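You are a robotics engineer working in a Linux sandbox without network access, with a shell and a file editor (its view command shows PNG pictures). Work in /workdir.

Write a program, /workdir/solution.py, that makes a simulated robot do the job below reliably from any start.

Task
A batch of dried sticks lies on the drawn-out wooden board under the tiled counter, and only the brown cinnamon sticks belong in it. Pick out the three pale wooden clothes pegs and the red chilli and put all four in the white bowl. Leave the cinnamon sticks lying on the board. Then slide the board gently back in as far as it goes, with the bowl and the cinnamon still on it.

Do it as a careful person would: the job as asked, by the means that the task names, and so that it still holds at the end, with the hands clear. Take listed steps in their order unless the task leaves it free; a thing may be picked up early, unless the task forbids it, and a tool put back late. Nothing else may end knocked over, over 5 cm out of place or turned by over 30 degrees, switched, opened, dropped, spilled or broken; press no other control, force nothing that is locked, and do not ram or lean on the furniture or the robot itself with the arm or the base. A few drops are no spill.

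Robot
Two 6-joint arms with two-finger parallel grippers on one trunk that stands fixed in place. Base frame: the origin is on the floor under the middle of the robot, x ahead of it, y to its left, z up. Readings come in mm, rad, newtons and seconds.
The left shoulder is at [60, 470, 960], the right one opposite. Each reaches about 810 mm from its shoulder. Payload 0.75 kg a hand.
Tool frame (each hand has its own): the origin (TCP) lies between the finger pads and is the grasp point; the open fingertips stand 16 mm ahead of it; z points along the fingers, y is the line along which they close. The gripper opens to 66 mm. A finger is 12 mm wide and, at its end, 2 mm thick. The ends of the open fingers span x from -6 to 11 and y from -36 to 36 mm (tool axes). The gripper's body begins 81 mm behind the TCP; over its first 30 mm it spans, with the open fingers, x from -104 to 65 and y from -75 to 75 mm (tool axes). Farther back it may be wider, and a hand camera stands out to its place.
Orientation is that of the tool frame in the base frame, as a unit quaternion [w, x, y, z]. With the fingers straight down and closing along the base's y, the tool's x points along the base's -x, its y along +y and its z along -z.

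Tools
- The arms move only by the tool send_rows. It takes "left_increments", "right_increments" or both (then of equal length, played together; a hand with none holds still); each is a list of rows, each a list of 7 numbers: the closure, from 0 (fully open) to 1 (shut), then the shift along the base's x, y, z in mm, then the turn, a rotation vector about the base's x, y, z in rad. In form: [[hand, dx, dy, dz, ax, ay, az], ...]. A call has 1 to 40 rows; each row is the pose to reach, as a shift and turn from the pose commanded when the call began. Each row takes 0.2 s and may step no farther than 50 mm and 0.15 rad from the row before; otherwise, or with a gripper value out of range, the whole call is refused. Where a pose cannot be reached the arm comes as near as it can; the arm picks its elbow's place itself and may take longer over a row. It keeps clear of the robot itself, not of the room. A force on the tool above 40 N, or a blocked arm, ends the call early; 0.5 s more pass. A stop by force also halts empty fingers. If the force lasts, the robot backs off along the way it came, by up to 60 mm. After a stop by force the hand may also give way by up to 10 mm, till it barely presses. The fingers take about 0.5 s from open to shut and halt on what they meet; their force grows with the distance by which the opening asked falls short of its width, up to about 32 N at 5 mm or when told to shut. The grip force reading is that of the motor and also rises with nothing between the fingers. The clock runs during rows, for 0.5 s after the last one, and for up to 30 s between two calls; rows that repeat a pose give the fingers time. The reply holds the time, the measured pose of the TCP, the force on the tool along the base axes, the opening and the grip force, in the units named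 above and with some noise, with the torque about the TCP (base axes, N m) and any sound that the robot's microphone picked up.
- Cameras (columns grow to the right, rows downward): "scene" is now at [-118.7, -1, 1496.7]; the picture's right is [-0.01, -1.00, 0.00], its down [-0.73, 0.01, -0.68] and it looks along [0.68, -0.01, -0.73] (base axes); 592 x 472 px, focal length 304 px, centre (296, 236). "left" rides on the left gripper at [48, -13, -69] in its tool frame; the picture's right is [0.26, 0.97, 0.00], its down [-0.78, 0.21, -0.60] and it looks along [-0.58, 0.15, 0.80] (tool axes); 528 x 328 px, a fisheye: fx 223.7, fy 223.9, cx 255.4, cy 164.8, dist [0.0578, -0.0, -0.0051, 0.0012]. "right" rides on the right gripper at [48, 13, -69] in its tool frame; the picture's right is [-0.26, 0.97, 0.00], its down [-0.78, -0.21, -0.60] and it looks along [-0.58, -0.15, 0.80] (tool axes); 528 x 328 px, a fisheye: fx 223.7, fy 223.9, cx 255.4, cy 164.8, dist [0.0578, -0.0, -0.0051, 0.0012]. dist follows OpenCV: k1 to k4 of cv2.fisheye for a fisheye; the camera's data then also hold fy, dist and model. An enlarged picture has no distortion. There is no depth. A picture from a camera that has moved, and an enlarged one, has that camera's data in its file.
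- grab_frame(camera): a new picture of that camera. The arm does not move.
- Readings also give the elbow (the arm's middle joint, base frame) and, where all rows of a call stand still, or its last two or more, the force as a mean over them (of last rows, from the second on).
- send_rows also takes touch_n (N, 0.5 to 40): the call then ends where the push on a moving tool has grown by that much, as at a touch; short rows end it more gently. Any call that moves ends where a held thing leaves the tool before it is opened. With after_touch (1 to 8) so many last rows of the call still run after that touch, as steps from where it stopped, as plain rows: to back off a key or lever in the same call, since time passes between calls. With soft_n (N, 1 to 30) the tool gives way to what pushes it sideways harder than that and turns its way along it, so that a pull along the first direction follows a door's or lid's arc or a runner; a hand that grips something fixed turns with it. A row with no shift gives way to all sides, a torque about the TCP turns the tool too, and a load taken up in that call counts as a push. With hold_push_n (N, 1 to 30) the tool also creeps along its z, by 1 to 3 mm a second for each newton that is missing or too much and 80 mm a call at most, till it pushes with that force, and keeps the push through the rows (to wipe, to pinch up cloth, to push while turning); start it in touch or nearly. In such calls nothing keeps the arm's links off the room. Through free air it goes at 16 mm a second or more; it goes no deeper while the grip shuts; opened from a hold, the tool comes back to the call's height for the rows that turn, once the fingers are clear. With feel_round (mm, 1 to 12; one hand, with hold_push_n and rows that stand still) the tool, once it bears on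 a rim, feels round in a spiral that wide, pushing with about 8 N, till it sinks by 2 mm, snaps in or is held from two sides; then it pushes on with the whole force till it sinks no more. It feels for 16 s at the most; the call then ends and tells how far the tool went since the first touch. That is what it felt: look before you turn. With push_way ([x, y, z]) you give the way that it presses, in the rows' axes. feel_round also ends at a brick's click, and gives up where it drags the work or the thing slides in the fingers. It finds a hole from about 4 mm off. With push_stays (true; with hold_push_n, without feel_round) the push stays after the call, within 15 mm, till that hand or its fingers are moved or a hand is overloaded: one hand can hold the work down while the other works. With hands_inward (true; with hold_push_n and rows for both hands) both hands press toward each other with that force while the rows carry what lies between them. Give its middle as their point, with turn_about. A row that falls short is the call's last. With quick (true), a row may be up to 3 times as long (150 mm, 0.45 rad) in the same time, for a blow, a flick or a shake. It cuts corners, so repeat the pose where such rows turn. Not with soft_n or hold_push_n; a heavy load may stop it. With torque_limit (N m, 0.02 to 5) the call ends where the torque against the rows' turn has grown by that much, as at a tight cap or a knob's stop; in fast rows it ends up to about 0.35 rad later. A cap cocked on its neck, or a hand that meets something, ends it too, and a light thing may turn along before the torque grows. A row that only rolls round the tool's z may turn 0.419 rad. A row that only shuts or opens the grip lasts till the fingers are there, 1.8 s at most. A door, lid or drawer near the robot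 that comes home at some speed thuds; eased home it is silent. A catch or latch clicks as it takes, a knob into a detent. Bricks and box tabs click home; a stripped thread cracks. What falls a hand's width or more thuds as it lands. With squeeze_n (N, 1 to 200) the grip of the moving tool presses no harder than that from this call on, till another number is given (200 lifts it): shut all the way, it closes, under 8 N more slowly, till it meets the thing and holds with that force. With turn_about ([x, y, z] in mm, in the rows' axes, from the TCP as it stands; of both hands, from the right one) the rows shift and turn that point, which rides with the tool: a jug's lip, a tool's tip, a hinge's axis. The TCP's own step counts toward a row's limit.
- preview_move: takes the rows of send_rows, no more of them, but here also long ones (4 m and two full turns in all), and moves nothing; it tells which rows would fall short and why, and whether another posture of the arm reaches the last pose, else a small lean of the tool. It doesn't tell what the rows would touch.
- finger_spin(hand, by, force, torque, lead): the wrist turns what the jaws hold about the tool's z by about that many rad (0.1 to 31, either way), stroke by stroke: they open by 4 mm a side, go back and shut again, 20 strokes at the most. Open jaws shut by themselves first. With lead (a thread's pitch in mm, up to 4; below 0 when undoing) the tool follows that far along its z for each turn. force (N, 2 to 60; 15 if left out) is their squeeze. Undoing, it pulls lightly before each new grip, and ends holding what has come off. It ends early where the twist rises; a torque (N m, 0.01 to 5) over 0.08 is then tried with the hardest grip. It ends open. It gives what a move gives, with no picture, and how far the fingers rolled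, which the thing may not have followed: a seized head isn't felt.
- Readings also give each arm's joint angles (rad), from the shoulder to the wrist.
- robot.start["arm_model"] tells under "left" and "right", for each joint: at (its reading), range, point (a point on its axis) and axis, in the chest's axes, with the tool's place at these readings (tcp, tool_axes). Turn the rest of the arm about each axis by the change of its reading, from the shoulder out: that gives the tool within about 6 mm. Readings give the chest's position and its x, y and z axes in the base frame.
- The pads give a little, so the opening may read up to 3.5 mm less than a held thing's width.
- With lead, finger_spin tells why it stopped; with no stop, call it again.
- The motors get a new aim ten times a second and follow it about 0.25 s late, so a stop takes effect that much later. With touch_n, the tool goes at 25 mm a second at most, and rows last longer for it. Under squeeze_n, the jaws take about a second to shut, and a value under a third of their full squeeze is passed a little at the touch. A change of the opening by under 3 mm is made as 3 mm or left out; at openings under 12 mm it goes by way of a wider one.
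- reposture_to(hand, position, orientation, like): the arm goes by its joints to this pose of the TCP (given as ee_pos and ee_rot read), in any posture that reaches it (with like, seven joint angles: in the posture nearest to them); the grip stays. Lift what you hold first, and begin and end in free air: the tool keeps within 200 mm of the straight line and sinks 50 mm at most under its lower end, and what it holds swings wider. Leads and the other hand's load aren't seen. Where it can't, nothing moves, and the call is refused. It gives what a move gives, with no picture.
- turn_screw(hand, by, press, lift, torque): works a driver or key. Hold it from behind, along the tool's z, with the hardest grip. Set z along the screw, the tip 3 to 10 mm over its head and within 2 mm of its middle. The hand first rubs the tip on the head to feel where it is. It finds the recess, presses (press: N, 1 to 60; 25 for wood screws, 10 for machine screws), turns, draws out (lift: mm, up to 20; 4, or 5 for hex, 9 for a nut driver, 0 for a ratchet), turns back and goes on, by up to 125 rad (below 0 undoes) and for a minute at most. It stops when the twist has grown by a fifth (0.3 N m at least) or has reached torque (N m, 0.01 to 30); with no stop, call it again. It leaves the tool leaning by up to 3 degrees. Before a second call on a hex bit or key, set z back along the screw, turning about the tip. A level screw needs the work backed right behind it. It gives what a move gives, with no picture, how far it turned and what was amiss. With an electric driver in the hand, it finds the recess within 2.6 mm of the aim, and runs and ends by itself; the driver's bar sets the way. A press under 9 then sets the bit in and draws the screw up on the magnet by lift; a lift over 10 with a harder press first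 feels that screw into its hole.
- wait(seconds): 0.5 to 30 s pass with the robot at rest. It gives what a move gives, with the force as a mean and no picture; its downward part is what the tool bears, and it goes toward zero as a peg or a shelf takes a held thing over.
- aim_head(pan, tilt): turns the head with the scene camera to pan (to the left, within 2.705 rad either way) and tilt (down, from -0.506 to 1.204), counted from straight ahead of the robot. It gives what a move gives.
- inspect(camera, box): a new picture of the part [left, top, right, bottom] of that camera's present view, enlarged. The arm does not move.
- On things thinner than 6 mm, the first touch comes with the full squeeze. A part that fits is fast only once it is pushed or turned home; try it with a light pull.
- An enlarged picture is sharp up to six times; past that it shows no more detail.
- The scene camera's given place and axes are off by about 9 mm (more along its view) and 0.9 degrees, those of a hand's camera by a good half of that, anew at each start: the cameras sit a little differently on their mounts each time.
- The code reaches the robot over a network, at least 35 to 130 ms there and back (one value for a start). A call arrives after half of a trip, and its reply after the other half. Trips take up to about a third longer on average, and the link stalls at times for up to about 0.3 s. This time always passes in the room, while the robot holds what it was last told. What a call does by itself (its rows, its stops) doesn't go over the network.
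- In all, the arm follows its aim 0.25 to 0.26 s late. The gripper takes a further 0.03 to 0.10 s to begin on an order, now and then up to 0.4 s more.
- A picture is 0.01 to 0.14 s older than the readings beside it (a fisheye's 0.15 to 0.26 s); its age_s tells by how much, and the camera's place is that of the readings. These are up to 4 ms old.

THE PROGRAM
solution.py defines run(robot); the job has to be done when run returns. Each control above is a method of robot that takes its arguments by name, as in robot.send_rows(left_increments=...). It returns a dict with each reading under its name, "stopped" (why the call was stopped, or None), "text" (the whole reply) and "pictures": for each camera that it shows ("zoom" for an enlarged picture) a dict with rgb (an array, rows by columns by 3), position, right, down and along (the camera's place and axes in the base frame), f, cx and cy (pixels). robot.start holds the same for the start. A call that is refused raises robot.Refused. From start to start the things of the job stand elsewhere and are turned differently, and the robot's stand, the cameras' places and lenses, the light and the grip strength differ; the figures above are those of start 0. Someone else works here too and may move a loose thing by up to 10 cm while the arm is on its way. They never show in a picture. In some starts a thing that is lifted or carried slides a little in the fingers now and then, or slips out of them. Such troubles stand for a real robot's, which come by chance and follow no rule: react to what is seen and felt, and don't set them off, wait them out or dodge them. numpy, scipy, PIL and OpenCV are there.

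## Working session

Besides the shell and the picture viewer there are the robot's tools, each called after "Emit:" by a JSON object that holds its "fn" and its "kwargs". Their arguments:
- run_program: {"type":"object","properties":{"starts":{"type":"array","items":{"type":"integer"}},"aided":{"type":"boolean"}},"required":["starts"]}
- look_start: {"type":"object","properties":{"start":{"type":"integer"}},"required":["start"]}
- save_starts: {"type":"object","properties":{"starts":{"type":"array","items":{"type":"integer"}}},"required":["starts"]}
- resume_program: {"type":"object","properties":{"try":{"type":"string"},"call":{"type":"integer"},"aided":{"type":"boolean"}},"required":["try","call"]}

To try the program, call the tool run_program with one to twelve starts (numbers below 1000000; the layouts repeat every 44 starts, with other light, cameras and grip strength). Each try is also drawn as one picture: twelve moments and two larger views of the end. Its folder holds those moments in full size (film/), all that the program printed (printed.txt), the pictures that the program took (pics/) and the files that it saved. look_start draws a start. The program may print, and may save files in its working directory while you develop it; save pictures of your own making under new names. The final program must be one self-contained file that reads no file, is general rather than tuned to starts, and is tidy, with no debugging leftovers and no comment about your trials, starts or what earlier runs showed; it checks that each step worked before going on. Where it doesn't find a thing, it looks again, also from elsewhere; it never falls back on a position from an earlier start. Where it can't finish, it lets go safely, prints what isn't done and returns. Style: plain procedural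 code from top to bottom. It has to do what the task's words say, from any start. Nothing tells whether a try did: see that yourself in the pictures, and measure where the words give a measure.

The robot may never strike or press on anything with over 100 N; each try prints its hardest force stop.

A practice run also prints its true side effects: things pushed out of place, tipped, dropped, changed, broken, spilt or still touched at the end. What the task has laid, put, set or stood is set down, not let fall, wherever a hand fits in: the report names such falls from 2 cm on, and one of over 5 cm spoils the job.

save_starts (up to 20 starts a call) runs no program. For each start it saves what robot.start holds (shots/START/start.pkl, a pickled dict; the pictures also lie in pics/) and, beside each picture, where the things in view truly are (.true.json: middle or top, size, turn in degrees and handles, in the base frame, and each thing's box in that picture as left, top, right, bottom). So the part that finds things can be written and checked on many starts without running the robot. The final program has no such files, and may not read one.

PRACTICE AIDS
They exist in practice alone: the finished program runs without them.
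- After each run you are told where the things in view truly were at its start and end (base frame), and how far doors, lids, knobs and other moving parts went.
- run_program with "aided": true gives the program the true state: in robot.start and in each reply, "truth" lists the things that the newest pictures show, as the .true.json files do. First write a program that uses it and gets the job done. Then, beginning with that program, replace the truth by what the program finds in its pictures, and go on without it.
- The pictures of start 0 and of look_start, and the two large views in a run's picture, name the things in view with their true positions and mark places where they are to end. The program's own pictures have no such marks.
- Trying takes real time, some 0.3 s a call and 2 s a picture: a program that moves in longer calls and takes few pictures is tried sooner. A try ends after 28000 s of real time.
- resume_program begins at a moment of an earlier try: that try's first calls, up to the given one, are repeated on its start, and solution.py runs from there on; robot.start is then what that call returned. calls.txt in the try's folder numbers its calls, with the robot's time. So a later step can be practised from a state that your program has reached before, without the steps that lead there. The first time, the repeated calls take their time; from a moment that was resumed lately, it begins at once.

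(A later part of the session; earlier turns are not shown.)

```bash
cd /workdir; grep -v "^< find_things\|^< survey\|^< measure\|^< settle\|^> settle" runs/015_start9/log.txt | cut -c1-250 | awk '/#113 /,/#200 /' | head -170
```

```text
   #113 t163 l n2 d[11.1 -0.2 -7.9] a[-0.3 -0.2  0.4] -> [584.4 133.8 888.6] F[-17.5  10.7  -0.5] op54.1 g0.0  
> lower [left, [588.6 130.5 860. ], (-90, 14, 22)]
   #114 t165 l n4 d[  4.2  -3.3 -11.4] a[-0.1  0.   0.2] -> [588.9 130.7 877.2] F[-17.5  11.1   0.7] op54.1 g0.0  
   #115 t166 l n3 d[-0.3 -0.2 -6.9] a[-0.3 -0.2  0.3] -> [591.5 129.  876.2] F[ 3.1 -2.6  6.2] op54.1 g0.1  
   #116 t167 l n3 d[-2.9  1.5 -6.5] a[0.7 0.9 0. ] -> [588.8 131.6 869.2] F[ 2.1 -1.8  5.3] op54.1 g0.0  
   #117 t168 l n2 d[-0.2 -1.1 -4. ] a[ 0.3  0.2 -0.6] -> [586.6 132.2 861.5] F[-17.1  11.3  -0.4] op54.1 g0.0  
   #118 t169 l n2 d[ 2.  -1.7 -4. ] a[-0.5 -0.8 -0.2] -> [589.5 129.7 858.7] F[-6.5  4.8  2.8] op54.1 g0.1  
< lower -1.30
   #119 t173 l n7 d[0. 0. 0.] a[0. 0. 0.] -> [589.9 129.2 858.2] F[-7.1  3.8  2.5] op5.4 g31.0  
< shut 5.40
   #120 t174 l n5 d[-15.3 -15.6   0. ] a[0.2 0.2 0.5] -> [578.4 118.5 853.5] F[1.4 1.7 0.3] op5.4 g31.2  
   #121 t176 l n6 d[-19.1 -20.4   4.7] a[-0.5 -0.1 -0.7] -> [559.3  99.4 848.4] F[ 18.2 -10.9  -1.2] op5.8 g31.8  
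   #122 t177 l n5 d[-15.4 -16.9   9.8] a[-0.6 -0.7 -0.2] -> [542.6  81.3 851.5] F[13.1 -8.5 -4.8] op5.4 g31.5  
   #123 t179 l n5 d[-14.  -14.3   6.7] a[-0.4 -0.5  0.4] -> [526.8  67.3 858.1] F[ 12.9 -10.4  -5.9] op5.1 g30.5  
   #124 t180 l n4 d[-13.5 -15.9   0.1] a[ 0.1  0.  -0.4] -> [512.1  52.  860.1] F[-3.5  5.2 -5.7] op4.8 g29.8  
   #125 t182 l n5 d[-14.1 -16.2  -1.9] a[-0.1 -0.   0.3] -> [498.7  34.8 864.6] F[-5.8  8.3 -3.8] op4.8 g29.3  
   #126 t183 l n5 d[-16.  -14.5  -6.4] a[0.4 0.5 0.3] -> [485.   19.8 868.7] F[-12.5  16.6  -1.1] op3.2 g24.9  
   #127 t185 l n5 d[-17.6 -15.1 -10.5] a[ 0.6  0.8 -0.3] -> [468.1   4.3 860.3] F[-11.1  18.5   1.1] op3.5 g24.4  
   #128 t187 l n5 d[-16.1 -15.2  -2.1] a[ 0.1  0.2 -0.1] -> [452.6 -11.1 858.9] F[-10.5  18.8   1.1] op3.5 g23.6  
   #129 t188 l n5 d[-15.9 -15.3  -0.7] a[ 0.1  0.2 -0.1] -> [437.1 -26.1 858.1] F[-2.4  8.   2.7] op3.5 g24.4  
   #130 t190 l n5 d[-15.7 -15.9   0.1] a[-0.3 -0.2  0.3] -> [421.6 -41.3 856.9] F[-9.2 21.   1.3] op3.5 g24.4  
   #131 t191 l n5 d[-15.5 -16.2   1.3] a[-0.2  0.1 -0.1] -> [405.3 -58.1 858.4] F[-9.8 20.7  0.3] op3.5 g24.6  
   #132 t193 l n3 d[0. 0. 0.] a[0. 0. 0.] -> [403.9 -59.4 859.1] F[-7.7 17.9  1.6] op53.8 g0.4  
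   #133 t195 l n7 d[-8.6 13.3 79.3] a[0. 0. 0.] -> [394.4 -45.6 911. ] F[ 1.9 -0.3 -7.1] op53.4 g0.0  
< draw_bowl True
   #134 t199 l n18 d[-144.4  485.6  199. ] a[-6.7 26.1 91.6] -> [ 254.5  432.6 1145.3] F[ 9.1 -4.   7.1] op53.4 g0.0  
      TRUTH chilli[470, -28, 810]16.0 bowl[471, -31, 830]-3.0 peg[469, -28, 822]25.0 peg[468, -46, 822]20.0T51 peg[718, -93, 805]80.0 board[728, 144, 786]200.0
   #135 inspect {'camera': 'scene', 'box': [169, 164, 393, 314]}
< find_bowl [[474.3 -42.3 861. ], 0.87]
< choose [16.50, {kind=peg at=[706.8 -82.7 806. ] yaw=1.41 fit=0.61 tried=[]}, {hand=right position=[ 694.3 -111.   817.9] rotation=(46, 45, -8) opening=46.00 offset=-21.60 cost=6.35}, True]
> close_in [{kind=peg at=[706.8 -82.7 806. ] yaw=1.41 fit=0.61 tried=[]}, {hand=right position=[ 694.3 -111.   817.9] rotation=(46, 45, -8) opening=46.00 offset=-21.60 cost=6.35}]
   #136 t205 r n19 d[ 374.3  274.9 -193.7] a[  9.8 -46.1  46.1] -> [ 619.8 -168.3  914.5] F[-18.   -9.1   2.2] op46.1 g0.1  
      TRUTH chilli[470, -28, 810]16.0 bowl[471, -31, 830]-3.0 peg[469, -28, 822]25.0 peg[468, -46, 822]20.0T51 peg[718, -93, 805]80.0 board[728, 144, 786]200.0 stick[795, 3, 804]-45.0 stick[830, 38, 804]-45.0
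   #137 grab_frame {'camera': 'right'}
< find_again {kind=peg at=[729.6 -86.7 806. ] yaw=1.32 fit=0.74}
   #138 t207 r n6 d[ 53.8  17.7 -40.7] a[10.9 -0.5 -5.2] -> [ 670.8 -148.5  872.8] F[-20.   -7.1   5.8] op46.1 g0.0  
      TRUTH chilli[470, -28, 810]16.0 bowl[471, -31, 830]-3.0 peg[469, -28, 822]25.0 peg[468, -46, 822]20.0T51 peg[718, -93, 805]80.0 board[728, 144, 786]200.0 stick[795, 3, 804]-45.0 stick[830, 38, 804]-45.0
   #139 grab_frame {'camera': 'right'}
< find_again {kind=peg at=[739.8 -71.7 806. ] yaw=1.31 fit=0.75}
< close_in None
   #140 t209 r n6 d[-10.8  -5.7  61.1] a[0. 0. 0.] -> [ 664.  -153.2  910. ] F[23.7  8.7 -6.2] op46.1 g0.1  
   #141 t213 r n16 d[-414.  -286.8  200. ] a[-17.9  48.5 -37.3] -> [ 255.1 -437.7 1142.3] F[11.4  2.3  9.2] op46.1 g0.2  
      TRUTH chilli[470, -28, 810]16.0 bowl[471, -31, 830]-3.0 peg[469, -28, 822]25.0 peg[468, -46, 822]20.0T51 peg[718, -93, 805]80.0 board[728, 144, 786]200.0
   #142 inspect {'camera': 'scene', 'box': [169, 164, 393, 314]}
< find_bowl [[474.3 -42.4 861. ], 0.87]
< choose [19.21, {kind=peg at=[710.9 -82.8 806. ] yaw=1.41 fit=0.63 tried=[right]}, {hand=right position=[ 698.4 -111.1  817.9] rotation=(46, 45, -8) opening=46.00 offset=-21.60 cost=7.05}, True]
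> close_in [{kind=peg at=[710.9 -82.8 806. ] yaw=1.41 fit=0.63 tried=[right]}, {hand=right position=[ 698.4 -111.1  817.9] rotation=(46, 45, -8) opening=46.00 offset=-21.60 cost=7.05}]
   #143 t219 r n19 d[ 373.2  272.2 -219.4] a[ 10.6 -43.3  45.5] -> [ 622.6 -172.4  915.3] F[-19.   -9.    2.1] op46.1 g0.1  
      TRUTH chilli[470, -28, 810]16.0 bowl[471, -31, 830]-3.0 peg[469, -28, 822]25.0 peg[468, -46, 822]20.0T51 peg[718, -93, 805]80.0 board[728, 144, 786]200.0 stick[795, 3, 804]-45.0 stick[830, 38, 804]-45.0
   #144 grab_frame {'camera': 'right'}
< find_again {kind=peg at=[730.8 -86.8 806. ] yaw=1.31 fit=0.76}
   #145 t221 r n6 d[ 52.   21.9 -41.5] a[10.4 -1.3 -4.8] -> [ 673.7 -146.8  873. ] F[-20.5  -8.1   5.9] op46.1 g0.0  
      TRUTH chilli[470, -28, 810]16.0 bowl[471, -31, 830]-3.0 peg[469, -28, 822]25.0 peg[468, -46, 822]20.0T51 peg[718, -93, 805]80.0 board[728, 144, 786]200.0 stick[795, 3, 804]-45.0 stick[830, 38, 804]-45.0
   #146 grab_frame {'camera': 'right'}
< find_again {kind=peg at=[739.5 -71.8 806. ] yaw=1.30 fit=0.72}
< close_in None
   #147 t223 r n6 d[-10.8  -5.7  60.8] a[0. 0. 0.] -> [ 665.5 -152.2  910.1] F[24.7 10.8 -6.1] op46.1 g0.0  
   #148 t227 r n16 d[-415.5 -287.8  199.9] a[-17.6  48.8 -37.3] -> [ 255.  -438.3 1144.2] F[10.9  2.9  9.3] op46.1 g0.0  
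      TRUTH chilli[470, -28, 810]16.0 bowl[471, -31, 830]-3.0 peg[469, -28, 822]25.0 peg[468, -46, 822]20.0T51 peg[718, -93, 805]80.0 board[728, 144, 786]200.0
   #149 inspect {'camera': 'scene', 'box': [169, 164, 393, 314]}
< find_bowl [[474.3 -42.4 861. ], 0.87]
< choose [26.06, {kind=peg at=[714.7 -82.9 806. ] yaw=1.41 fit=0.63 tried=[right, right]}, {hand=right position=[ 702.2 -111.2  817.9] rotation=(46, 45, -8) opening=46.00 offset=-21.60 cost=7.91}, True]
> close_in [{kind=peg at=[714.7 -82.9 806. ] yaw=1.41 fit=0.63 tried=[right, right]}, {hand=right position=[ 702.2 -111.2  817.9] rotation=(46, 45, -8) opening=46.00 offset=-21.60 cost=7.91}]
   #150 t233 r n19 d[ 377.   272.8 -221.3] a[ 10.5 -43.5  46. ] -> [ 623.  -172.2  913.9] F[-18.1  -9.3   3.2] op46.1 g0.1  
      TRUTH chilli[470, -28, 810]16.0 bowl[471, -31, 830]-3.0 peg[469, -28, 822]25.0 peg[468, -46, 822]20.0T51 peg[718, -93, 805]80.0 board[728, 144, 786]200.0 stick[795, 3, 804]-45.0 stick[830, 38, 804]-45.0
   #151 grab_frame {'camera': 'right'}
< find_again {kind=peg at=[730.6 -86.8 806. ] yaw=1.31 fit=0.75}
   #152 t235 r n6 d[ 53.6  25.  -36. ] a[ 0.1 -1.  -5.1] -> [ 678.9 -144.5  875.8] F[-26.5 -13.8   0.5] op46.1 g0.0  
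      TRUTH chilli[470, -28, 810]16.0 bowl[471, -31, 830]-3.0 peg[469, -28, 822]25.0 peg[468, -46, 822]20.0T51 peg[718, -93, 805]80.0 board[728, 144, 786]200.0 stick[795, 3, 804]-45.0 stick[830, 38, 804]-45.0
   #153 grab_frame {'camera': 'right'}
< find_again {kind=peg at=[733.  -86.7 806. ] yaw=1.31 fit=0.79}
   #154 t237 r n4 d[ 24.5   8.4 -32. ] a[10.8  0.4  0.4] -> [ 703.1 -135.2  845.3] F[-27.  -10.    4.2] op46.1 g0.0  
      TRUTH chilli[470, -28, 810]16.0 bowl[471, -31, 830]-3.0 peg[469, -28, 822]25.0 peg[468, -46, 822]20.0T51 peg[718, -93, 805]80.0 board[728, 144, 786]200.0 stick[795, 3, 804]-45.0 stick[830, 38, 804]-45.0
   #155 grab_frame {'camera': 'right'}
< find_again {kind=peg at=[739.9 -84.7 806. ] yaw=1.30 fit=0.68}
< close_in {hand=right position=[ 721.4 -123.9  813.8] rotation=(39, 52, 0) opening=46.00 offset=-32.40 cost=13.86}
> pick [{kind=peg at=[739.9 -84.7 806. ] yaw=1.30 fit=0.63 tried=[right, right]}, {hand=right position=[ 721.4 -123.9  813.8] rotation=(39, 52, 0) opening=46.00 offset=-32.40 cost=13.86}]
> lower [right, [ 721.4 -123.9  799.8], (39, 52, 0)]
   #156 t239 r n6 d[ 18.3  11.3 -12. ] a[-0.1 -0.5 -1. ] -> [ 722.7 -127.1  832.2] F[-31.3 -13.7   6.2] op46.1 g0.0  
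   #157 t240 r n4 d[ -1.3   3.2 -12. ] a[-0.1  0.1  0.1] -> [ 723.4 -122.1  829.1] F[-30.2 -11.    8.5] op46.1 g0.0  
   #158 t241 r n4 d[ -2.   -1.8 -11.7] a[-0.5  0.6  0.2] -> [ 724.8 -122.1  828.1] F[25.8  9.7  6.9] op45.8 g0.0  
   #159 t243 r n3 d[ -3.4  -1.8 -11.3] a[-1.   1.2  0.5] -> [ 723.3 -120.8  828.1] F[ 1.7  0.4 11.7] op45.8 g0.0  
   #160 t243 r n1 d[ 0.   0.  30.9] a[0. 0. 0.] -> [ 716.  -124.5  819.2] F[28.3 10.9 -2.5] op45.8 g0.1  
< lower 19.41
   #161 t246 r n7 d[0. 0. 0.] a[0. 0. 0.] -> [ 713.4 -123.4  818.6] F[ 0.   1.  -0.4] op11.2 g18.6  
< shut 11.20
   #162 t249 r n9 d[-20.5 -10.9 115.8] a[0. 0. 0.] -> [ 695.5 -133.6  912.8] F[14.7  6.8 -7.2] op11.2 g18.6  
< pick {kind=peg middle=[-22.5   0.   39.4] axis=[-0.6  0.   0.8]}
> put_in_bowl [right, {kind=peg middle=[-22.5   0.   39.4] axis=[-0.6  0.   0.8]}]
   #163 t252 r n12 d[-305.6   67.3   59.9] a[ -4.5   6.  -14. ] -> [394.7 -65.2 995.3] F[12.1 14.8 -0.9] op11.2 g18.7  
      TRUTH chilli[470, -28, 810]16.0 bowl[471, -31, 830]-3.0 peg[469, -28, 822]25.0 peg[468, -46, 822]20.0T51 peg[421, -49, 980]28.0T8 board[728, 144, 786]200.0 stick[795, 3, 804]-45.0
   #164 grab_frame {'camera': 'right'}
< find_bowl [[473.1 -29.  861. ], 0.70]
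   #165 t254 r n6 d[ 14.5   6.8 -67.6] a[1.1 2.3 0.5] -> [405.4 -59.7 947.6] F[0.1 3.  5.6] op11.2 g18.7  
   #166 t255 r n3 d[  3.8   1.3 -19.9] a[-1.6  1.3  0.2] -> [406.7 -61.9 922. ] F[-10.5 -13.6   0.2] op11.2 g18.6  
      TRUTH chilli[470, -28, 810]16.0 bowl[471, -31, 830]-3.0 peg[469, -28, 822]25.0 peg[468, -46, 822]20.0T51 peg[432, -46, 905]29.0T10 board[728, 144, 786]200.0 stick[795, 3, 804]-45.0
   #167 grab_frame {'camera': 'right'}
< find_bowl [[475.9 -31.9 861. ], 0.41]
   #168 t256 r n4 d[ 27.6  12.3 -24.3] a[ 0.7 -0.8 -0.4] -> [433.7 -51.  896. ] F[-11.4 -13.5   2.2] op11.2 g18.3  
> lower [right, [443.3 -45.1 867.7], (26, 40, 0)]
   #169 t258 r n4 d[  9.6   5.9 -11.3] a[0.2 0.1 0.1] -> [444.5 -43.8 886.4] F[-6.3 -7.6  4.1] op11.2 g18.9  
   #170 t259 r n3 d[-1.2 -1.3 -7.5] a[-0.7  0.2 -0.2] -> [444.7 -44.5 880.6] F[-3.3 -4.7  3.7] op11.2 g18.9  
   #171 t260 r n2 d[-1.4 -0.6 -5.2] a[-0.2  0.  -0.2] -> [445.4 -44.6 877.5] F[0.7 0.1 5.5] op11.2 g18.9  
   #172 t261 r n2 d[-2.1 -0.5 -4. ] a[-0.3  0.2  0.6] -> [443.3 -44.3 874.7] F[1.4 4.6 4.8] op11.2 g18.9  
   #173 t262 r n2 d[ 0.  -0.8 -4. ] a[-0.1  0.1 -0.1] -> [442.7 -44.6 870.2] F[0.  0.1 4.7] op11.2 g18.4  
   #174 t263 r n2 d[ 0.6 -0.5 -4. ] a[ 0.3 -0.2 -0.1] -> [443.  -45.2 866.6] F[1.5 4.6 5.5] op11.2 g19.0  
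< lower -1.12
   #175 t264 r n3 d[0. 0. 0.] a[0. 0. 0.] -> [443.7 -45.1 866.2] F[1.1 3.9 6.8] op24.0 g0.0  
   #176 t266 r n6 d[ -9.4 -10.4  70. ] a[0. 0. 0.] -> [433.1 -59.1 910.9] F[ 4.5  5.  -7.9] op24.0 g0.0  
< put_in_bowl True
   #177 t269 r n15 d[-183.1 -380.9  199.1] a[ -7.5  37.4 -25.9] -> [ 256.2 -434.9 1133.3] F[11.  3.  9.] op24.0 g0.0  
      TRUTH chilli[470, -27, 810]16.0 bowl[471, -31, 830]-3.0 peg[470, -30, 823]18.0T8 peg[468, -46, 822]20.0T51 peg[465, -16, 824]16.0T58 board[728, 144, 786]200.0
   #178 inspect {'camera': 'scene', 'box': [169, 164, 393, 314]}
< find_bowl [[474.2 -42.3 861. ], 0.85]
      TRUTH chilli[470, -27, 810]16.0 bowl[471, -31, 830]-3.0 peg[470, -30, 823]18.0T8 peg[468, -46, 822]20.0T51 peg[465, -16, 824]16.0T58 board[728, 144, 786]200.0
   #179 inspect {'camera': 'scene', 'box': [169, 164, 393, 314]}
< find_bowl [[474.2 -42.4 861. ], 0.85]
> draw_bowl []
< plan_bowl_spot [487.  -79.4 861. ]
< plan_rim_grasp {hand=left position=[442.   50.6 860. ] rotation=(-160, 0, 22) side=[-0.3  0.9  0. ] cost=0.07}
< plan_rim_grasp {hand=right position=[493.3 -90.4 860. ] rotation=(20, 0, 22) side=[ 0.3 -0.9  0. ] cost=0.07}
   #180 t277 l n22 d[ 176.3 -259.1 -130.2] a[  -0.  -17. -121.] -> [ 423.7  180.4 1010.2] F[-9.7  8.9 -3.1] op53.4 g0.1  
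   #181 t280 l n8 d[   5.6 -100.6  -75.1] a[ -0.6 -11.8 -36.9] -> [432.3  78.7 933.2] F[-11.3  11.5  -1.7] op53.4 g0.1  
      TRUTH chilli[470, -27, 810]16.0 bowl[471, -31, 830]-3.0 peg[470, -30, 823]18.0T8 peg[468, -46, 822]20.0T51 peg[465, -16, 824]16.0T58 board[728, 144, 786]200.0 stick[795, 3, 804]-45.0 stick[830, 38, 804]-45.0
   #182 grab_frame {'camera': 'left'}
< find_bowl [[477.8 -11.4 861. ], 0.61]
   #183 t281 l n4 d[ 16.8 -11.3 -33.2] a[-0.5 -1.5 -0. ] -> [446.5  67.3 899.3] F[-12.2  11.    0.1] op53.4 g0.0  
      TRUTH chilli[470, -27, 810]16.0 bowl[471, -31, 830]-3.0 peg[470, -30, 823]18.0T8 peg[468, -46, 822]20.0T51 peg[465, -16, 824]16.0T58 board[728, 144, 786]200.0 stick[795, 3, 804]-45.0 stick[830, 38, 804]-45.0
   #184 grab_frame {'camera': 'left'}
< find_bowl [[480.9 -12.  861. ], 0.61]
   #185 t282 l n2 d[ 7.1 -4.3 -9.3] a[-0.2 -0.3  0.1] -> [452.5  61.6 889.5] F[-12.4  11.1   1.5] op53.4 g0.1  
> lower [left, [455.3  58.4 860. ], (-160, 0, 22)]
   #186 t283 l n4 d[  2.8  -3.2 -11.8] a[-0.3 -0.1  0.3] -> [456.7  57.7 880.2] F[-5.   5.   2.8] op53.4 g0.1  
   #187 t284 l n3 d[-1.4  0.7 -8.1] a[ 0.4  0.4 -0.1] -> [456.5  58.4 875.4] F[ 0.8 -1.1  4.5] op53.4 g0.0  
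   #188 t286 l n3 d[-1.2  0.  -6.2] a[ 0.4  0.5 -0. ] -> [455.2  59.4 867.3] F[-0.2  1.5  4.5] op53.4 g0.0  
   #189 t287 l n2 d[ 0.1 -1.  -4. ] a[-0.2 -0.2 -0. ] -> [456.2  58.7 864.3] F[ 0.2 -0.1  4.2] op53.4 g0.1  
   #190 t288 l n2 d[-0.9 -0.3 -4. ] a[-0.1 -0.  -0.1] -> [455.5  58.3 860.9] F[ 3.8 -1.8  5.8] op53.4 g0.1  
< lower 0.90
   #191 t291 l n7 d[0. 0. 0.] a[0. 0. 0.] -> [453.4  57.9 856.7] F[ 1.9 -2.5  3.3] op5.4 g33.1  
< shut 5.40
   #192 t292 l n4 d[  6.5 -19.8   0. ] a[ 0.  -0.1  0.4] -> [461.8  40.8 856.7] F[-15.3  14.6   0.7] op5.4 g33.3  
   #193 t294 l n5 d[  4.5 -22.6   0. ] a[-0.3 -0.2 -0.2] -> [465.5  18.3 856.3] F[-15.6  17.2   1.1] op5.4 g33.0  
   #194 t295 l n5 d[  7.3 -19.9   0.4] a[-0.2  0.1 -0.3] -> [473.7  -1.  855.9] F[-17.4  19.1   1. ] op5.4 g33.4  
   #195 t297 l n3 d[0. 0. 0.] a[0. 0. 0.] -> [473.2  -2.1 855.5] F[-8.   9.5  2.4] op54.4 g0.1  
   #196 t299 l n7 d[-11.   12.5  83.3] a[0. 0. 0.] -> [461.3   9.5 913.7] F[ 0.4  0.4 -7.2] op54.4 g0.0  
< draw_bowl True
   #197 t304 l n22 d[-116.8  361.6  191.9] a[  0.1  25.9 119.4] -> [ 351.2  364.8 1131.1] F[10.5 -5.7  7.2] op54.4 g0.0  
   #198 t306 l n8 d[-94.5  68.9   4.4] a[ 2.3  4.3 38.2] -> [ 256.5  434.3 1141. ] F[ 9.7 -3.8  7.1] op54.4 g0.2  
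      TRUTH chilli[497, -86, 811]26.0 bowl[500, -90, 830]7.0 peg[498, -87, 823]26.0T4 peg[497, -101, 819]27.0T12 peg[491, -75, 824]26.0T59 board[728, 144, 786]200.0
   #199 inspect {'camera': 'scene', 'box': [169, 164, 393, 314]}
< find_bowl [[ 503.  -102.1  861. ], 0.85]
> draw_bowl []
< plan_bowl_spot None
< draw_bowl False
      TRUTH chilli[497, -86, 811]26.0 bowl[500, -90, 830]7.0 peg[498, -87, 823]26.0T4 peg[497, -101, 819]27.0T12 peg[491, -75, 824]26.0T59 board[728, 144, 786]200.0
   #200 inspect {'camera': 'scene', 'box': [169, 164, 393, 314]}
```

```bash
cd /workdir; wc -l dev/parts/*; cat dev/parts/p0_head.py dev/parts/p1_arm.py
```

```text
   69 dev/parts/p0_head.py
  158 dev/parts/p1_arm.py
  289 dev/parts/p2_vision.py
  223 dev/parts/p3_plan.py
  372 dev/parts/p4_job.py
 1111 total
"""Put the clothes pegs and the chilli in the bowl, then slide the board in.

Lengths are in mm and angles in rad. Places are in the robot's base frame.
"""
import cv2
import numpy as np
from scipy.optimize import minimize
from scipy.spatial.transform import Rotation

UP = np.array([0.0, 0.0, 1.0])

# The robot.
SHOULDER = {"left": np.array([60.0, 470.0, 960.0]), "right": np.array([60.0, -470.0, 960.0])}
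UPPER_ARM, FOREARM, HAND = 305.9, 300.1, 200.0
LOWEST_UPPER_ARM = 1.419    # from the vertical
FINGERTIP = 16.0            # ahead of the TCP
FULL_OPENING = 66.0

# The furniture: a board with straight sides and a half-elliptic nose, under a counter.
BOARD_TOP, BOARD_THICKNESS = 800.0, 28.0
BOARD_HALF_WIDTH, BOARD_NOSE = 314.0, 262.0
RAIL_BOTTOM, COUNTER_TOP = 831.0, 892.0
BOARD_HOME = 144.0          # about this much of the board stands out when it is at its stop

# The things. The bowl's outside is given as (radius, height) from its foot to its rim.
BOWL_PROFILE = np.array([(34.0, 800.0), (54.0, 816.0), (66.0, 838.0), (74.0, 861.0)])
RIM_RADIUS, RIM_HEIGHT = BOWL_PROFILE[-1]
LENGTH = {"peg": 90.0, "chilli": 68.0, "cinnamon": 80.0}
THICKNESS = 12.0
WANTED = {"peg": 3, "chilli": 1}
SURE_FIT = {"peg": 0.45, "chilli": 0.32, "cinnamon": 0.45}
SQUEEZE = {"peg": 20.0, "chilli": 6.0}      # N
PILE = (8.0, 20.0, 30.0, 34.0)              # over the bowl's foot, with none to three things in it
LEEWAY = 46.0                               # how far from its place the bowl may end

# The hand's ways.
CLEAR_HEIGHT = RIM_HEIGHT + 45.0            # fingertips pass over everything on the board
FAR_HEIGHT, NEAR_HEIGHT = 105.0, 30.0       # over a pose, where the hand's camera looks
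RELEASE_OPENING, RIM_OPENING = 24.0, 54.0
PUSH_RUN_UP = 60.0

latest = {}     # the robot's newest readings
closure = {}    # what each gripper was last told


def unit(angle):
    """The level unit vector(s) at this angle from the base's x."""
    angle = np.asarray(angle, float)
    return np.stack([np.cos(angle), np.sin(angle), np.zeros_like(angle)], -1)


def level(vector):
    """The vector(s) without their upward part."""
    return vector * np.array([1.0, 1.0, 0.0])


def norm(vector):
    return np.linalg.norm(vector, axis=-1)


def bearing(vector):
    return np.arctan2(vector[..., 1], vector[..., 0])


def grid(*axes):
    """Every combination of the given values, as one flat array for each axis."""
    return [a.ravel() for a in np.meshgrid(*[np.asarray(a, float) for a in axes], indexing="ij")]


# ---------------------------------------------------------------- the arms

def attitude(heading, pitch, roll=0.0):
    """Fingers down, then pitched toward the heading and rolled to the left of it."""
    angles = np.stack(np.broadcast_arrays(heading, roll, np.pi - pitch), -1)
    return Rotation.from_euler("ZXY", angles).as_matrix()


def solve_joints(hand, position, rotation):
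    """Joint angles for the pose(s), and the slack (about in mm) before the nearest limit of the arm."""
    wrist = position - HAND * rotation[..., 2] - SHOULDER[hand]
    span, waist = norm(wrist), bearing(wrist)
    slope = np.arctan2(norm(level(wrist)), wrist[..., 2])
    upper = slope - np.arccos(np.minimum((UPPER_ARM ** 2 + span ** 2 - FOREARM ** 2) / (2 * UPPER_ARM * span), 1.0))
    fore = slope + np.arccos(np.minimum((FOREARM ** 2 + span ** 2 - UPPER_ARM ** 2) / (2 * FOREARM * span), 1.0))
    turn = np.swapaxes(Rotation.from_euler("ZY", np.stack([waist, fore], -1)).as_matrix(), -1, -2) @ rotation
    twist = np.arctan2(turn[..., 1, 2], turn[..., 0, 2])
    bend = np.arccos(np.clip(turn[..., 2, 2], -1.0, 1.0))
    spin = np.arctan2(turn[..., 2, 1], -turn[..., 2, 0])
    slack = np.min([UPPER_ARM + FOREARM - 4.0 - span, 250.0 * (LOWEST_UPPER_ARM - upper), 100.0 * (bend - 0.2),
                    100.0 * (2.2 - bend), 60.0 * (2.0 - np.abs(twist)), 60.0 * (3.0 - np.abs(spin))], 0)
    return np.stack([waist, upper, fore, twist, bend, spin], -1), slack


def forward(hand, joints):
    """The TCP's positions and rotations for an array of joint angles."""
    upper = Rotation.from_euler("ZY", joints[:, [0, 1]])
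    fore = Rotation.from_euler("ZY", joints[:, [0, 2]])
    tool = fore * Rotation.from_euler("ZYZ", joints[:, 3:])
    return SHOULDER[hand] + UPPER_ARM * upper.apply(UP) + FOREARM * fore.apply(UP) + HAND * tool.apply(UP), tool.as_matrix()


def gripper_points(opening):
    """Points on the two fingers, and on the body with its cameras, in the tool frame."""
    behind, x, y, side = grid(np.arange(0, 92, 7), (-1, 0, 1), (0, 1), (-1, 1))
    fingers = np.stack([x * np.minimum(6 + 0.42 * behind, 30),
                        side * (opening / 2 + y * np.minimum(2 + 0.45 * behind, 25)), FINGERTIP - behind], -1)
    rail = grid((-30, 30), np.linspace(-75, 75, 7), (-81, -111))
    cameras = grid((-104, -70, 45, 65), (-25, 0, 25), (-75, -111))
    return fingers, np.vstack([np.stack(rail, -1), np.stack(cameras, -1)])


def carried(points, position, rotation):
    """Tool frame points as they lie at the pose(s)."""
    return position[..., None, :] + points @ np.swapaxes(rotation, -1, -2)


def pose(hand):
    w, x, y, z = latest[f"{hand}_ee_rot"]
    return np.array(latest[f"{hand}_ee_pos"], float), Rotation.from_quat([x, y, z, w]).as_matrix()


def turn_between(start, end):
    """The rotation vector(s) that take one attitude to the other."""
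    return Rotation.from_matrix(end @ np.swapaxes(start, -1, -2)).as_rotvec()


def send(robot, hand, steps, **options):
    """Play shifts and turns with the hand's present closure. Tells whether they ran to their end."""
    rows = [[closure[hand], *map(float, step)] for step in steps]
    latest.update(robot.send_rows(**{f"{hand}_increments": rows}, **options))
    return latest["stopped"] is None


def follow(robot, hand, positions, rotations):
    """Go through these poses, a row each, and come to rest."""
    position, rotation = pose(hand)
    positions, rotations = np.vstack([positions, positions[-1:]]), np.vstack([rotations, rotations[-1:]])
    for first in range(0, len(positions), 22):
        part = slice(first, first + 22)
        if not send(robot, hand, np.hstack([positions[part] - position, turn_between(rotation, rotations[part])])):
            return False
        position, rotation = positions[part][-1], rotations[part][-1]
    return True


def glide(robot, hand, position, rotation, step=15.0):
    """Move in a straight line, by at most `step` a row."""
    start, facing = pose(hand)
    turn = turn_between(facing, rotation)
    count = int(np.ceil(max(norm(position - start) / step, norm(turn) / 0.08, 1.0)))
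    shares = np.arange(1, count + 1)[:, None] / count
    return follow(robot, hand, start + shares * (position - start), Rotation.from_rotvec(shares * turn).as_matrix() @ facing)


def swing(robot, hand, position, rotation, step=30.0):
    """Move joint by joint, which keeps within the arm's limits, and never dip on the way."""
    start, facing = pose(hand)
    shares = np.linspace(0.0, 1.0, 400)[:, None]
    joints = (1 - shares) * solve_joints(hand, start, facing)[0] + shares * solve_joints(hand, position, rotation)[0]
    positions, rotations = forward(hand, joints)
    positions[:, 2] = np.maximum(positions[:, 2], np.linspace(start[2], position[2], 400))
    effort = np.cumsum(np.maximum(norm(np.diff(positions, axis=0)) / step, norm(turn_between(rotations[:-1], rotations[1:])) / 0.1))
    rows = 1 + np.searchsorted(effort, np.linspace(0.0, effort[-1], int(effort[-1]) + 2)[1:])
    return follow(robot, hand, positions[rows], rotations[rows])


def settle(robot, hand, position, rotation, tolerance=3.0):
    """Correct what the soft joints leave short of the pose. Tells whether the hand got near it."""
    for _ in range(6):
        now, facing = pose(hand)
        if norm(position - now) < tolerance and norm(turn_between(facing, rotation)) < 0.05:
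            break
        if not glide(robot, hand, position, rotation):
            return False
    return norm(position - pose(hand)[0]) < tolerance + 10.0


def open_to(robot, hand, opening):
    closure[hand] = float(np.clip(1.0 - opening / FULL_OPENING, 0.0, 1.0))
    send(robot, hand, np.zeros((3, 6)))


def shut(robot, hand, force):
    """Close the fingers with this force. Gives the opening at which they stop."""
    closure[hand] = 1.0
    send(robot, hand, np.zeros((7, 6)), squeeze_n=force)
    return latest[f"{hand}_opening"]


def lower(robot, hand, position, rotation):
    """Sink in short steps to the position, or till the hand bears lightly on something. Gives the height that is left."""
    pressed = 0.0
    for _ in range(30):
        height, load = pose(hand)[0][2], latest[f"{hand}_wrist_force"][2]
        if height < position[2] + 1.0 or (pressed > 6.0 and load > 10.0):
            break
        drop = min(max(0.4 * (height - position[2]), 4.0), 12.0)
        if not glide(robot, hand, level(position) + (height - drop) * UP, rotation, step=6.0):
            break
        sunk = height - pose(hand)[0][2]
        pressed = pressed + drop - sunk if load > 3.0 and sunk < 0.3 * drop else 0.0
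    if pressed > 6.0:
        send(robot, hand, [[0.0, 0.0, pressed, 0.0, 0.0, 0.0]])
    return pose(hand)[0][2] - position[2]


def rise(robot, hand, height):
    """Bring the fingertips up to this height, and a little back toward the shoulder."""
    for _ in range(3):
        position, rotation = pose(hand)
        climb = height - (position + FINGERTIP * rotation[:, 2])[2]
        if climb < 10.0:
            return
        back = level(SHOULDER[hand] - position)
        glide(robot, hand, position + (climb + 18.0) * (UP + 0.2 * back / norm(back)), rotation)


def park(robot, hand):
    """Take the hand up and out of the head camera's view of the board."""
    place = SHOULDER[hand] + np.array([190.0, -30.0 * np.sign(SHOULDER[hand][1]), 150.0])
    for _ in range(3):
        if norm(pose(hand)[0] - place) < 40.0:
            return
        rise(robot, hand, CLEAR_HEIGHT)
        swing(robot, hand, place, attitude(0.0, 0.0), step=40.0)
```

```bash
cd /workdir; cat dev/parts/p3_plan.py
```

```text
# ---------------------------------------------------------------- planning

def shortfall(value, wanted, scale):
    return (np.maximum(wanted - value, 0.0) / scale) ** 2


def from_bowl(world, points, hollow=False):
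    """Distance of the points from the bowl, taken as solid or, for a hand that reaches in, as a wall."""
    radius, height = norm(level(points - world["bowl"])), points[..., 2]
    wall = radius - np.interp(height, BOWL_PROFILE[:, 1], BOWL_PROFILE[:, 0])
    if hollow:
        wall = np.abs(wall + 2.0) - 2.0
    return np.where(height > RIM_HEIGHT, np.hypot(np.maximum(wall, 0.0), height - RIM_HEIGHT), 0.9 * wall)


def from_counter(world, points):
    return np.hypot(np.maximum(world["counter"] - on_board(world, points)[0], 0.0),
                    np.maximum(points[..., 2] - COUNTER_TOP, 0.0))


def hover(position, rotation, height):
    """The place this high over a pose: straight above it at first, then back along the fingers."""
    straight = min(height, 18.0)
    return position + straight * UP + (height - straight) * rotation[..., 2] / rotation[..., 2:, 2]


def reach_cost(hand, position, rotation, heights):
    """What it costs to come near the arm's limits at the pose(s) and over them."""
    slack = np.min([solve_joints(hand, hover(position, rotation, height), rotation)[1] for height in heights], 0)
    return np.where(slack > 2.0, shortfall(slack, 22.0, 10.0), np.inf)


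def room_cost(world, position, rotation, opening, things, heights):
    """What it costs to bring the gripper near the bowl, the furniture and these things."""
    fingers, body = gripper_points(opening)
    points = np.vstack([fingers, body])
    room = np.full(len(position), np.inf)
    for height in heights:
        placed = carried(points, hover(position, rotation, height), rotation)
        room = np.min([room, from_bowl(world, placed).min(1), from_counter(world, placed).min(1),
                       placed[:, len(fingers):, 2].min(1) - BOARD_TOP], 0)
    cost = np.where(room > 2.0, shortfall(room, 25.0, 9.0), np.inf)
    low = carried(np.vstack([fingers[:48], gripper_points(THICKNESS)[0][:48], body]), position, rotation)
    for thing in things:
        gap = from_thing(thing, low).min(1)
        cost += np.where(gap > -1.0, shortfall(gap, 12.0, 5.0), np.inf)
    return cost


def cheapest(cost, extra):
    """The index and cost of the best candidate. The dearer `extra` cost is only worked out as far as needed."""
    order = np.argsort(cost)
    best, least = order[0], np.inf
    for first in range(0, len(order), 400):
        batch = order[first:first + 400]
        batch = batch[cost[batch] < least]
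        if len(batch) == 0:
            break
        total = cost[batch] + extra(batch)
        if total.min() < least:
            best, least = batch[total.argmin()], total.min()
    return best, least


def tip_down(point, rotation, opening):
    """The TCP's place(s) at which the fingertips just touch the board on either side of the point."""
    lowest = 5.0 * np.abs(rotation[..., 2, 0]) + opening / 2 * np.abs(rotation[..., 2, 1])
    return level(point) + (BOARD_TOP + lowest)[..., None] * UP - FINGERTIP * rotation[..., 2]


def plan_grasp(hand, world, thing, keep=None):
    """The best way for this hand to take the thing; with `keep`, one near that earlier plan."""
    end, skew, pitch, roll, offset = grid((0, 180), (0, -12, 12, -24, 24, -35, 35, -45, 45), (-15, 0, 10, 20, 28, 34, 40, 45, 52),
                                          (0, -8, 8, -15, 15), np.arange(-3, 4) * 0.12 * LENGTH[thing["kind"]])
    rotation = attitude(thing["yaw"] + np.radians(end + skew), np.radians(pitch), np.radians(roll))
    point = thing["at"] + offset[:, None] * unit(thing["yaw"] + np.radians(end))
    others = [other for other in world["things"] if other is not thing and norm(other["at"] - thing["at"]) < 220.0]
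    cost = (skew / 25) ** 2 + (roll / 10) ** 2 + (5.5 * offset / LENGTH[thing["kind"]]) ** 2 + ((pitch - 22) / 35) ** 2
    if keep is not None:
        cost += (norm(turn_between(keep["rotation"], rotation)) / 0.25) ** 2 + ((offset - keep["offset"]) / 14) ** 2
    width = THICKNESS / np.cos(np.radians(skew)) + 14.0 * np.abs(np.tan(np.radians(skew)))
    plans = []
    for opening in (46.0, 34.0, 25.0):
        position = tip_down(point, rotation, opening)
        play = (opening - width) / 2
        base = np.where(play > 4.0, cost + shortfall(play, 14.0, 6.0), np.inf) + (opening * np.sin(np.radians(roll)) / 9) ** 2
        best, total = cheapest(base + reach_cost(hand, position, rotation, (0.0, NEAR_HEIGHT, FAR_HEIGHT)),
                               lambda i: room_cost(world, position[i], rotation[i], opening, others, (0.0, NEAR_HEIGHT, 60.0)))
        plans.append({"hand": hand, "position": position[best], "rotation": rotation[best], "opening": opening,
                      "offset": offset[best], "cost": total})
    return min(plans, key=lambda plan: plan["cost"])


def hold_of(kind, rotation, offset):
    """How a thing that was taken off the board in this attitude lies in the tool frame."""
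    axis = np.cross(rotation[:, 1], UP)
    axis /= norm(axis)
    middle = FINGERTIP * rotation[:, 2] + (THICKNESS / 2 - 5.0 * abs(rotation[2, 0])) * UP - offset * axis
    return {"kind": kind, "middle": middle @ rotation, "axis": axis @ rotation}


def plan_release(hand, world, hold):
    """The best pose in which to lay the held thing in the bowl, on what is there already."""
    pile = BOWL_PROFILE[0, 1] + PILE[min(len(world["in_bowl"]), len(PILE) - 1)]
    outward = bearing(world["bowl"] - SHOULDER[hand])
    turn, pitch, roll, short, height = grid((0, -20, 20, -40, 40), np.arange(5, 46, 5), (0, -12, 12), (-8, 0, 8, 16), np.arange(6, 43, 4))
    rotation = attitude(outward + np.radians(turn), np.radians(pitch), np.radians(roll))
    middle = level(world["bowl"]) - short[:, None] * unit(outward) + (pile + height)[:, None] * UP
    position = middle - rotation @ hold["middle"]
    reach = (LENGTH[hold["kind"]] - THICKNESS) / 2
    ends = carried(hold["middle"] + np.outer([-reach, reach], hold["axis"]), position, rotation)
    fits = np.minimum((-from_bowl(world, ends) - 4.0).min(1), ends[..., 2].min(1) - pile + 1.0) - THICKNESS / 2
    cost = (height / 14) ** 2 + (short / 12) ** 2 + (turn / 60) ** 2 + (roll / 20) ** 2 + shortfall(fits, 4.0, 4.0)
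    cost = np.where(fits > 0.0, cost, np.inf) + reach_cost(hand, position, rotation, (0.0, NEAR_HEIGHT, FAR_HEIGHT))
    points = np.vstack(gripper_points(RELEASE_OPENING))

    def room(i):
        placed = carried(points, position[i], rotation[i])
        gap = np.minimum(from_bowl(world, placed, hollow=True), from_counter(world, placed)).min(1)
        return np.where(gap > 3.0, shortfall(gap, 16.0, 6.0), np.inf)

    best, total = cheapest(cost, room)
    return {"position": position[best], "rotation": rotation[best], "cost": total}


def plan_relay(hand, world, hold, facing):
    """Where on the board to lay the held thing, level as it was taken, so that the other hand can take it."""
    other = "left" if hand == "right" else "right"
    inward, left = board_axes(world)
    depth, side, turn = grid(np.arange(50, 260, 25), np.arange(-200, 201, 25), np.arange(-180, 180, 15))
    spot = world["front"] + depth[:, None] * inward + side[:, None] * left + THICKNESS / 2 * UP
    rotation = Rotation.from_euler("z", turn, degrees=True).as_matrix() @ facing
    position, axis = spot - rotation @ hold["middle"], rotation @ hold["axis"]
    ends = spot[:, None] + np.outer([-0.5, 0.0, 0.5], np.ones(3)) * LENGTH[hold["kind"]] * axis[:, None]
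    gap = np.min([inside_edge(world, ends) - 10.0, from_bowl(world, ends) - 35.0,
                  *[from_thing(thing, ends) for thing in world["things"]]], 0).min(1)
    cost = np.where(gap > 15.0, shortfall(gap, 45.0, 15.0), np.inf) + reach_cost(hand, position, rotation, (0.0, NEAR_HEIGHT, FAR_HEIGHT))
    takes = [attitude(bearing(way * axis), np.radians(pitch)) for way in (1, -1) for pitch in (15, 33)]
    costs = np.array([reach_cost(other, tip_down(spot, take, 46.0), take, (0.0, NEAR_HEIGHT, FAR_HEIGHT)) for take in takes])
    take = np.array(takes)[costs.argmin(0), np.arange(len(spot))]

    def room(i):
        return (room_cost(world, position[i], rotation[i], RELEASE_OPENING, world["things"], (0.0, 60.0))
                + room_cost(world, tip_down(spot[i], take[i], 46.0), take[i], 46.0, world["things"], (0.0, 60.0)))

    best, total = cheapest(cost + costs.min(0) + (norm(level(position - pose(hand)[0])) / 300) ** 2, room)
    return {"position": position[best], "rotation": rotation[best], "cost": total}


def travel_left(world, spots, leeway):
    """How much farther the board may go in with the bowl on these spots.

    The bowl is too tall to pass under the counter, and it must not end out of place: it has to stay
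    within the leeway either of its place on the board or of its place in the room.
    """
    depth, side = on_board(world, spots)
    forward, aside = world["bowl_place"][0] - depth, world["bowl_place"][1] - side
    till_astray = forward - world["slid"] + np.sqrt(np.maximum(leeway ** 2 - aside ** 2, 0.0))
    till_astray = np.where(np.hypot(forward, aside) < leeway, np.inf, np.where(np.abs(aside) < leeway, till_astray, -np.inf))
    return np.minimum(np.minimum(world["counter"] - depth - RIM_RADIUS - 4.0, world["counter"] - BOARD_HOME + 16.0), till_astray)


def plan_bowl_spot(world):
    """The spot to which to draw the bowl so that the board goes in farthest. None where it may stay."""
    inward, left = board_axes(world)
    forward, aside = grid(np.arange(-80, 360, 2), np.arange(-80, 81, 4))
    shift = aside[:, None] * left - forward[:, None] * inward
    spots = world["bowl"] + shift
    worth = travel_left(world, spots, LEEWAY - 6.0) - 0.02 * norm(shift)
    worth[inside_edge(world, spots) < BOWL_PROFILE[0, 0] + 12.0] = -np.inf
    way = level(world["bowl"]) + np.linspace(0.0, 1.0, 20)[:, None, None] * shift + (BOARD_TOP + THICKNESS / 2) * UP
    for thing in world["things"]:
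        gap = from_thing(thing, way) - BOWL_PROFILE[1, 0]
        worth[gap.min(0) < np.minimum(gap[0] - 0.5, 6.0)] = -np.inf
    secure = inside_edge(world, world["bowl"]) > BOWL_PROFILE[0, 0]
    staying = travel_left(world, world["bowl"], LEEWAY) if secure else -np.inf
    return spots[worth.argmax()] if worth.max() > staying + 7.0 else None


def plan_rim_grasp(hand, world, goal):
    """How this hand can pinch the bowl's rim and draw the bowl to the goal without turning it."""
    around, way, pitch, roll = grid(np.arange(0, 360, 10), (-1, 1), np.arange(0, 36, 7), (14, 22, 30))
    rotation, side = attitude(np.radians(around + 90 * way), np.radians(pitch), np.radians(way * roll)), unit(np.radians(around))
    position = level(world["bowl"]) + (RIM_RADIUS + 1.0) * side + (RIM_HEIGHT - 1.0) * UP
    shift = level(goal - world["bowl"])
    cost = ((roll - 22) / 8) ** 2 + (pitch / 30) ** 2 + 2.0 * np.abs(np.sin(np.radians(around) - bearing(shift)))
    for end in (position, position + shift):
        cost = cost + reach_cost(hand, end, rotation, (0.0, NEAR_HEIGHT, 80.0))
    fingers, body = gripper_points(RIM_OPENING)

    def room(i):
        gap = np.minimum(from_counter(world, carried(np.vstack([fingers, body]), position[i], rotation[i])).min(1),
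                         from_bowl(world, carried(body, position[i], rotation[i])).min(1))
        return np.where(gap > 5.0, shortfall(gap, 25.0, 10.0), np.inf)

    best, total = cheapest(cost, room)
    return {"hand": hand, "position": position[best], "rotation": rotation[best], "side": side[best], "cost": total}


def plan_push(hand, world, distance):
    """Where and how this hand's shut fingers can push on the board's edge over the whole distance."""
    inward, left = board_axes(world)
    side, turn, pitch = grid(np.arange(-215, 216, 10), np.arange(-75, 76, 15), (15, 25, 35))
    depth = BOARD_NOSE * (1 - np.sqrt(1 - (side / BOARD_HALF_WIDTH) ** 2))
    rotation = attitude(world["heading"] + np.radians(turn), np.radians(pitch))
    position = (world["front"] + np.outer(depth - 5.0, inward) + np.outer(side, left)
                - 0.65 * BOARD_THICKNESS * UP - FINGERTIP * rotation[..., 2])
    cost = (side / 130) ** 2 + (turn / 50) ** 2 + ((pitch - 25) / 15) ** 2
    cost = cost + reach_cost(hand, position - PUSH_RUN_UP * inward, rotation, (0.0, NEAR_HEIGHT, 130.0))
    for share in (0.5, 1.0):
        cost = cost + reach_cost(hand, position + (share * distance + 10.0) * inward, rotation, (0.0,))
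    points = np.vstack(gripper_points(0.0))

    def room(i):
        placed = carried(points, position[i], rotation[i])
        gap = np.min([from_bowl(world, placed) - 15.0, from_counter(world, placed + distance * inward),
                      *[from_thing(thing, placed) + 15.0 for thing in world["things"]]], 0).min(1)
        return np.where(gap > 10.0, shortfall(gap, 35.0, 10.0), np.inf)

    best, total = cheapest(cost, room)
    return {"hand": hand, "position": position[best], "rotation": rotation[best], "cost": total}
```

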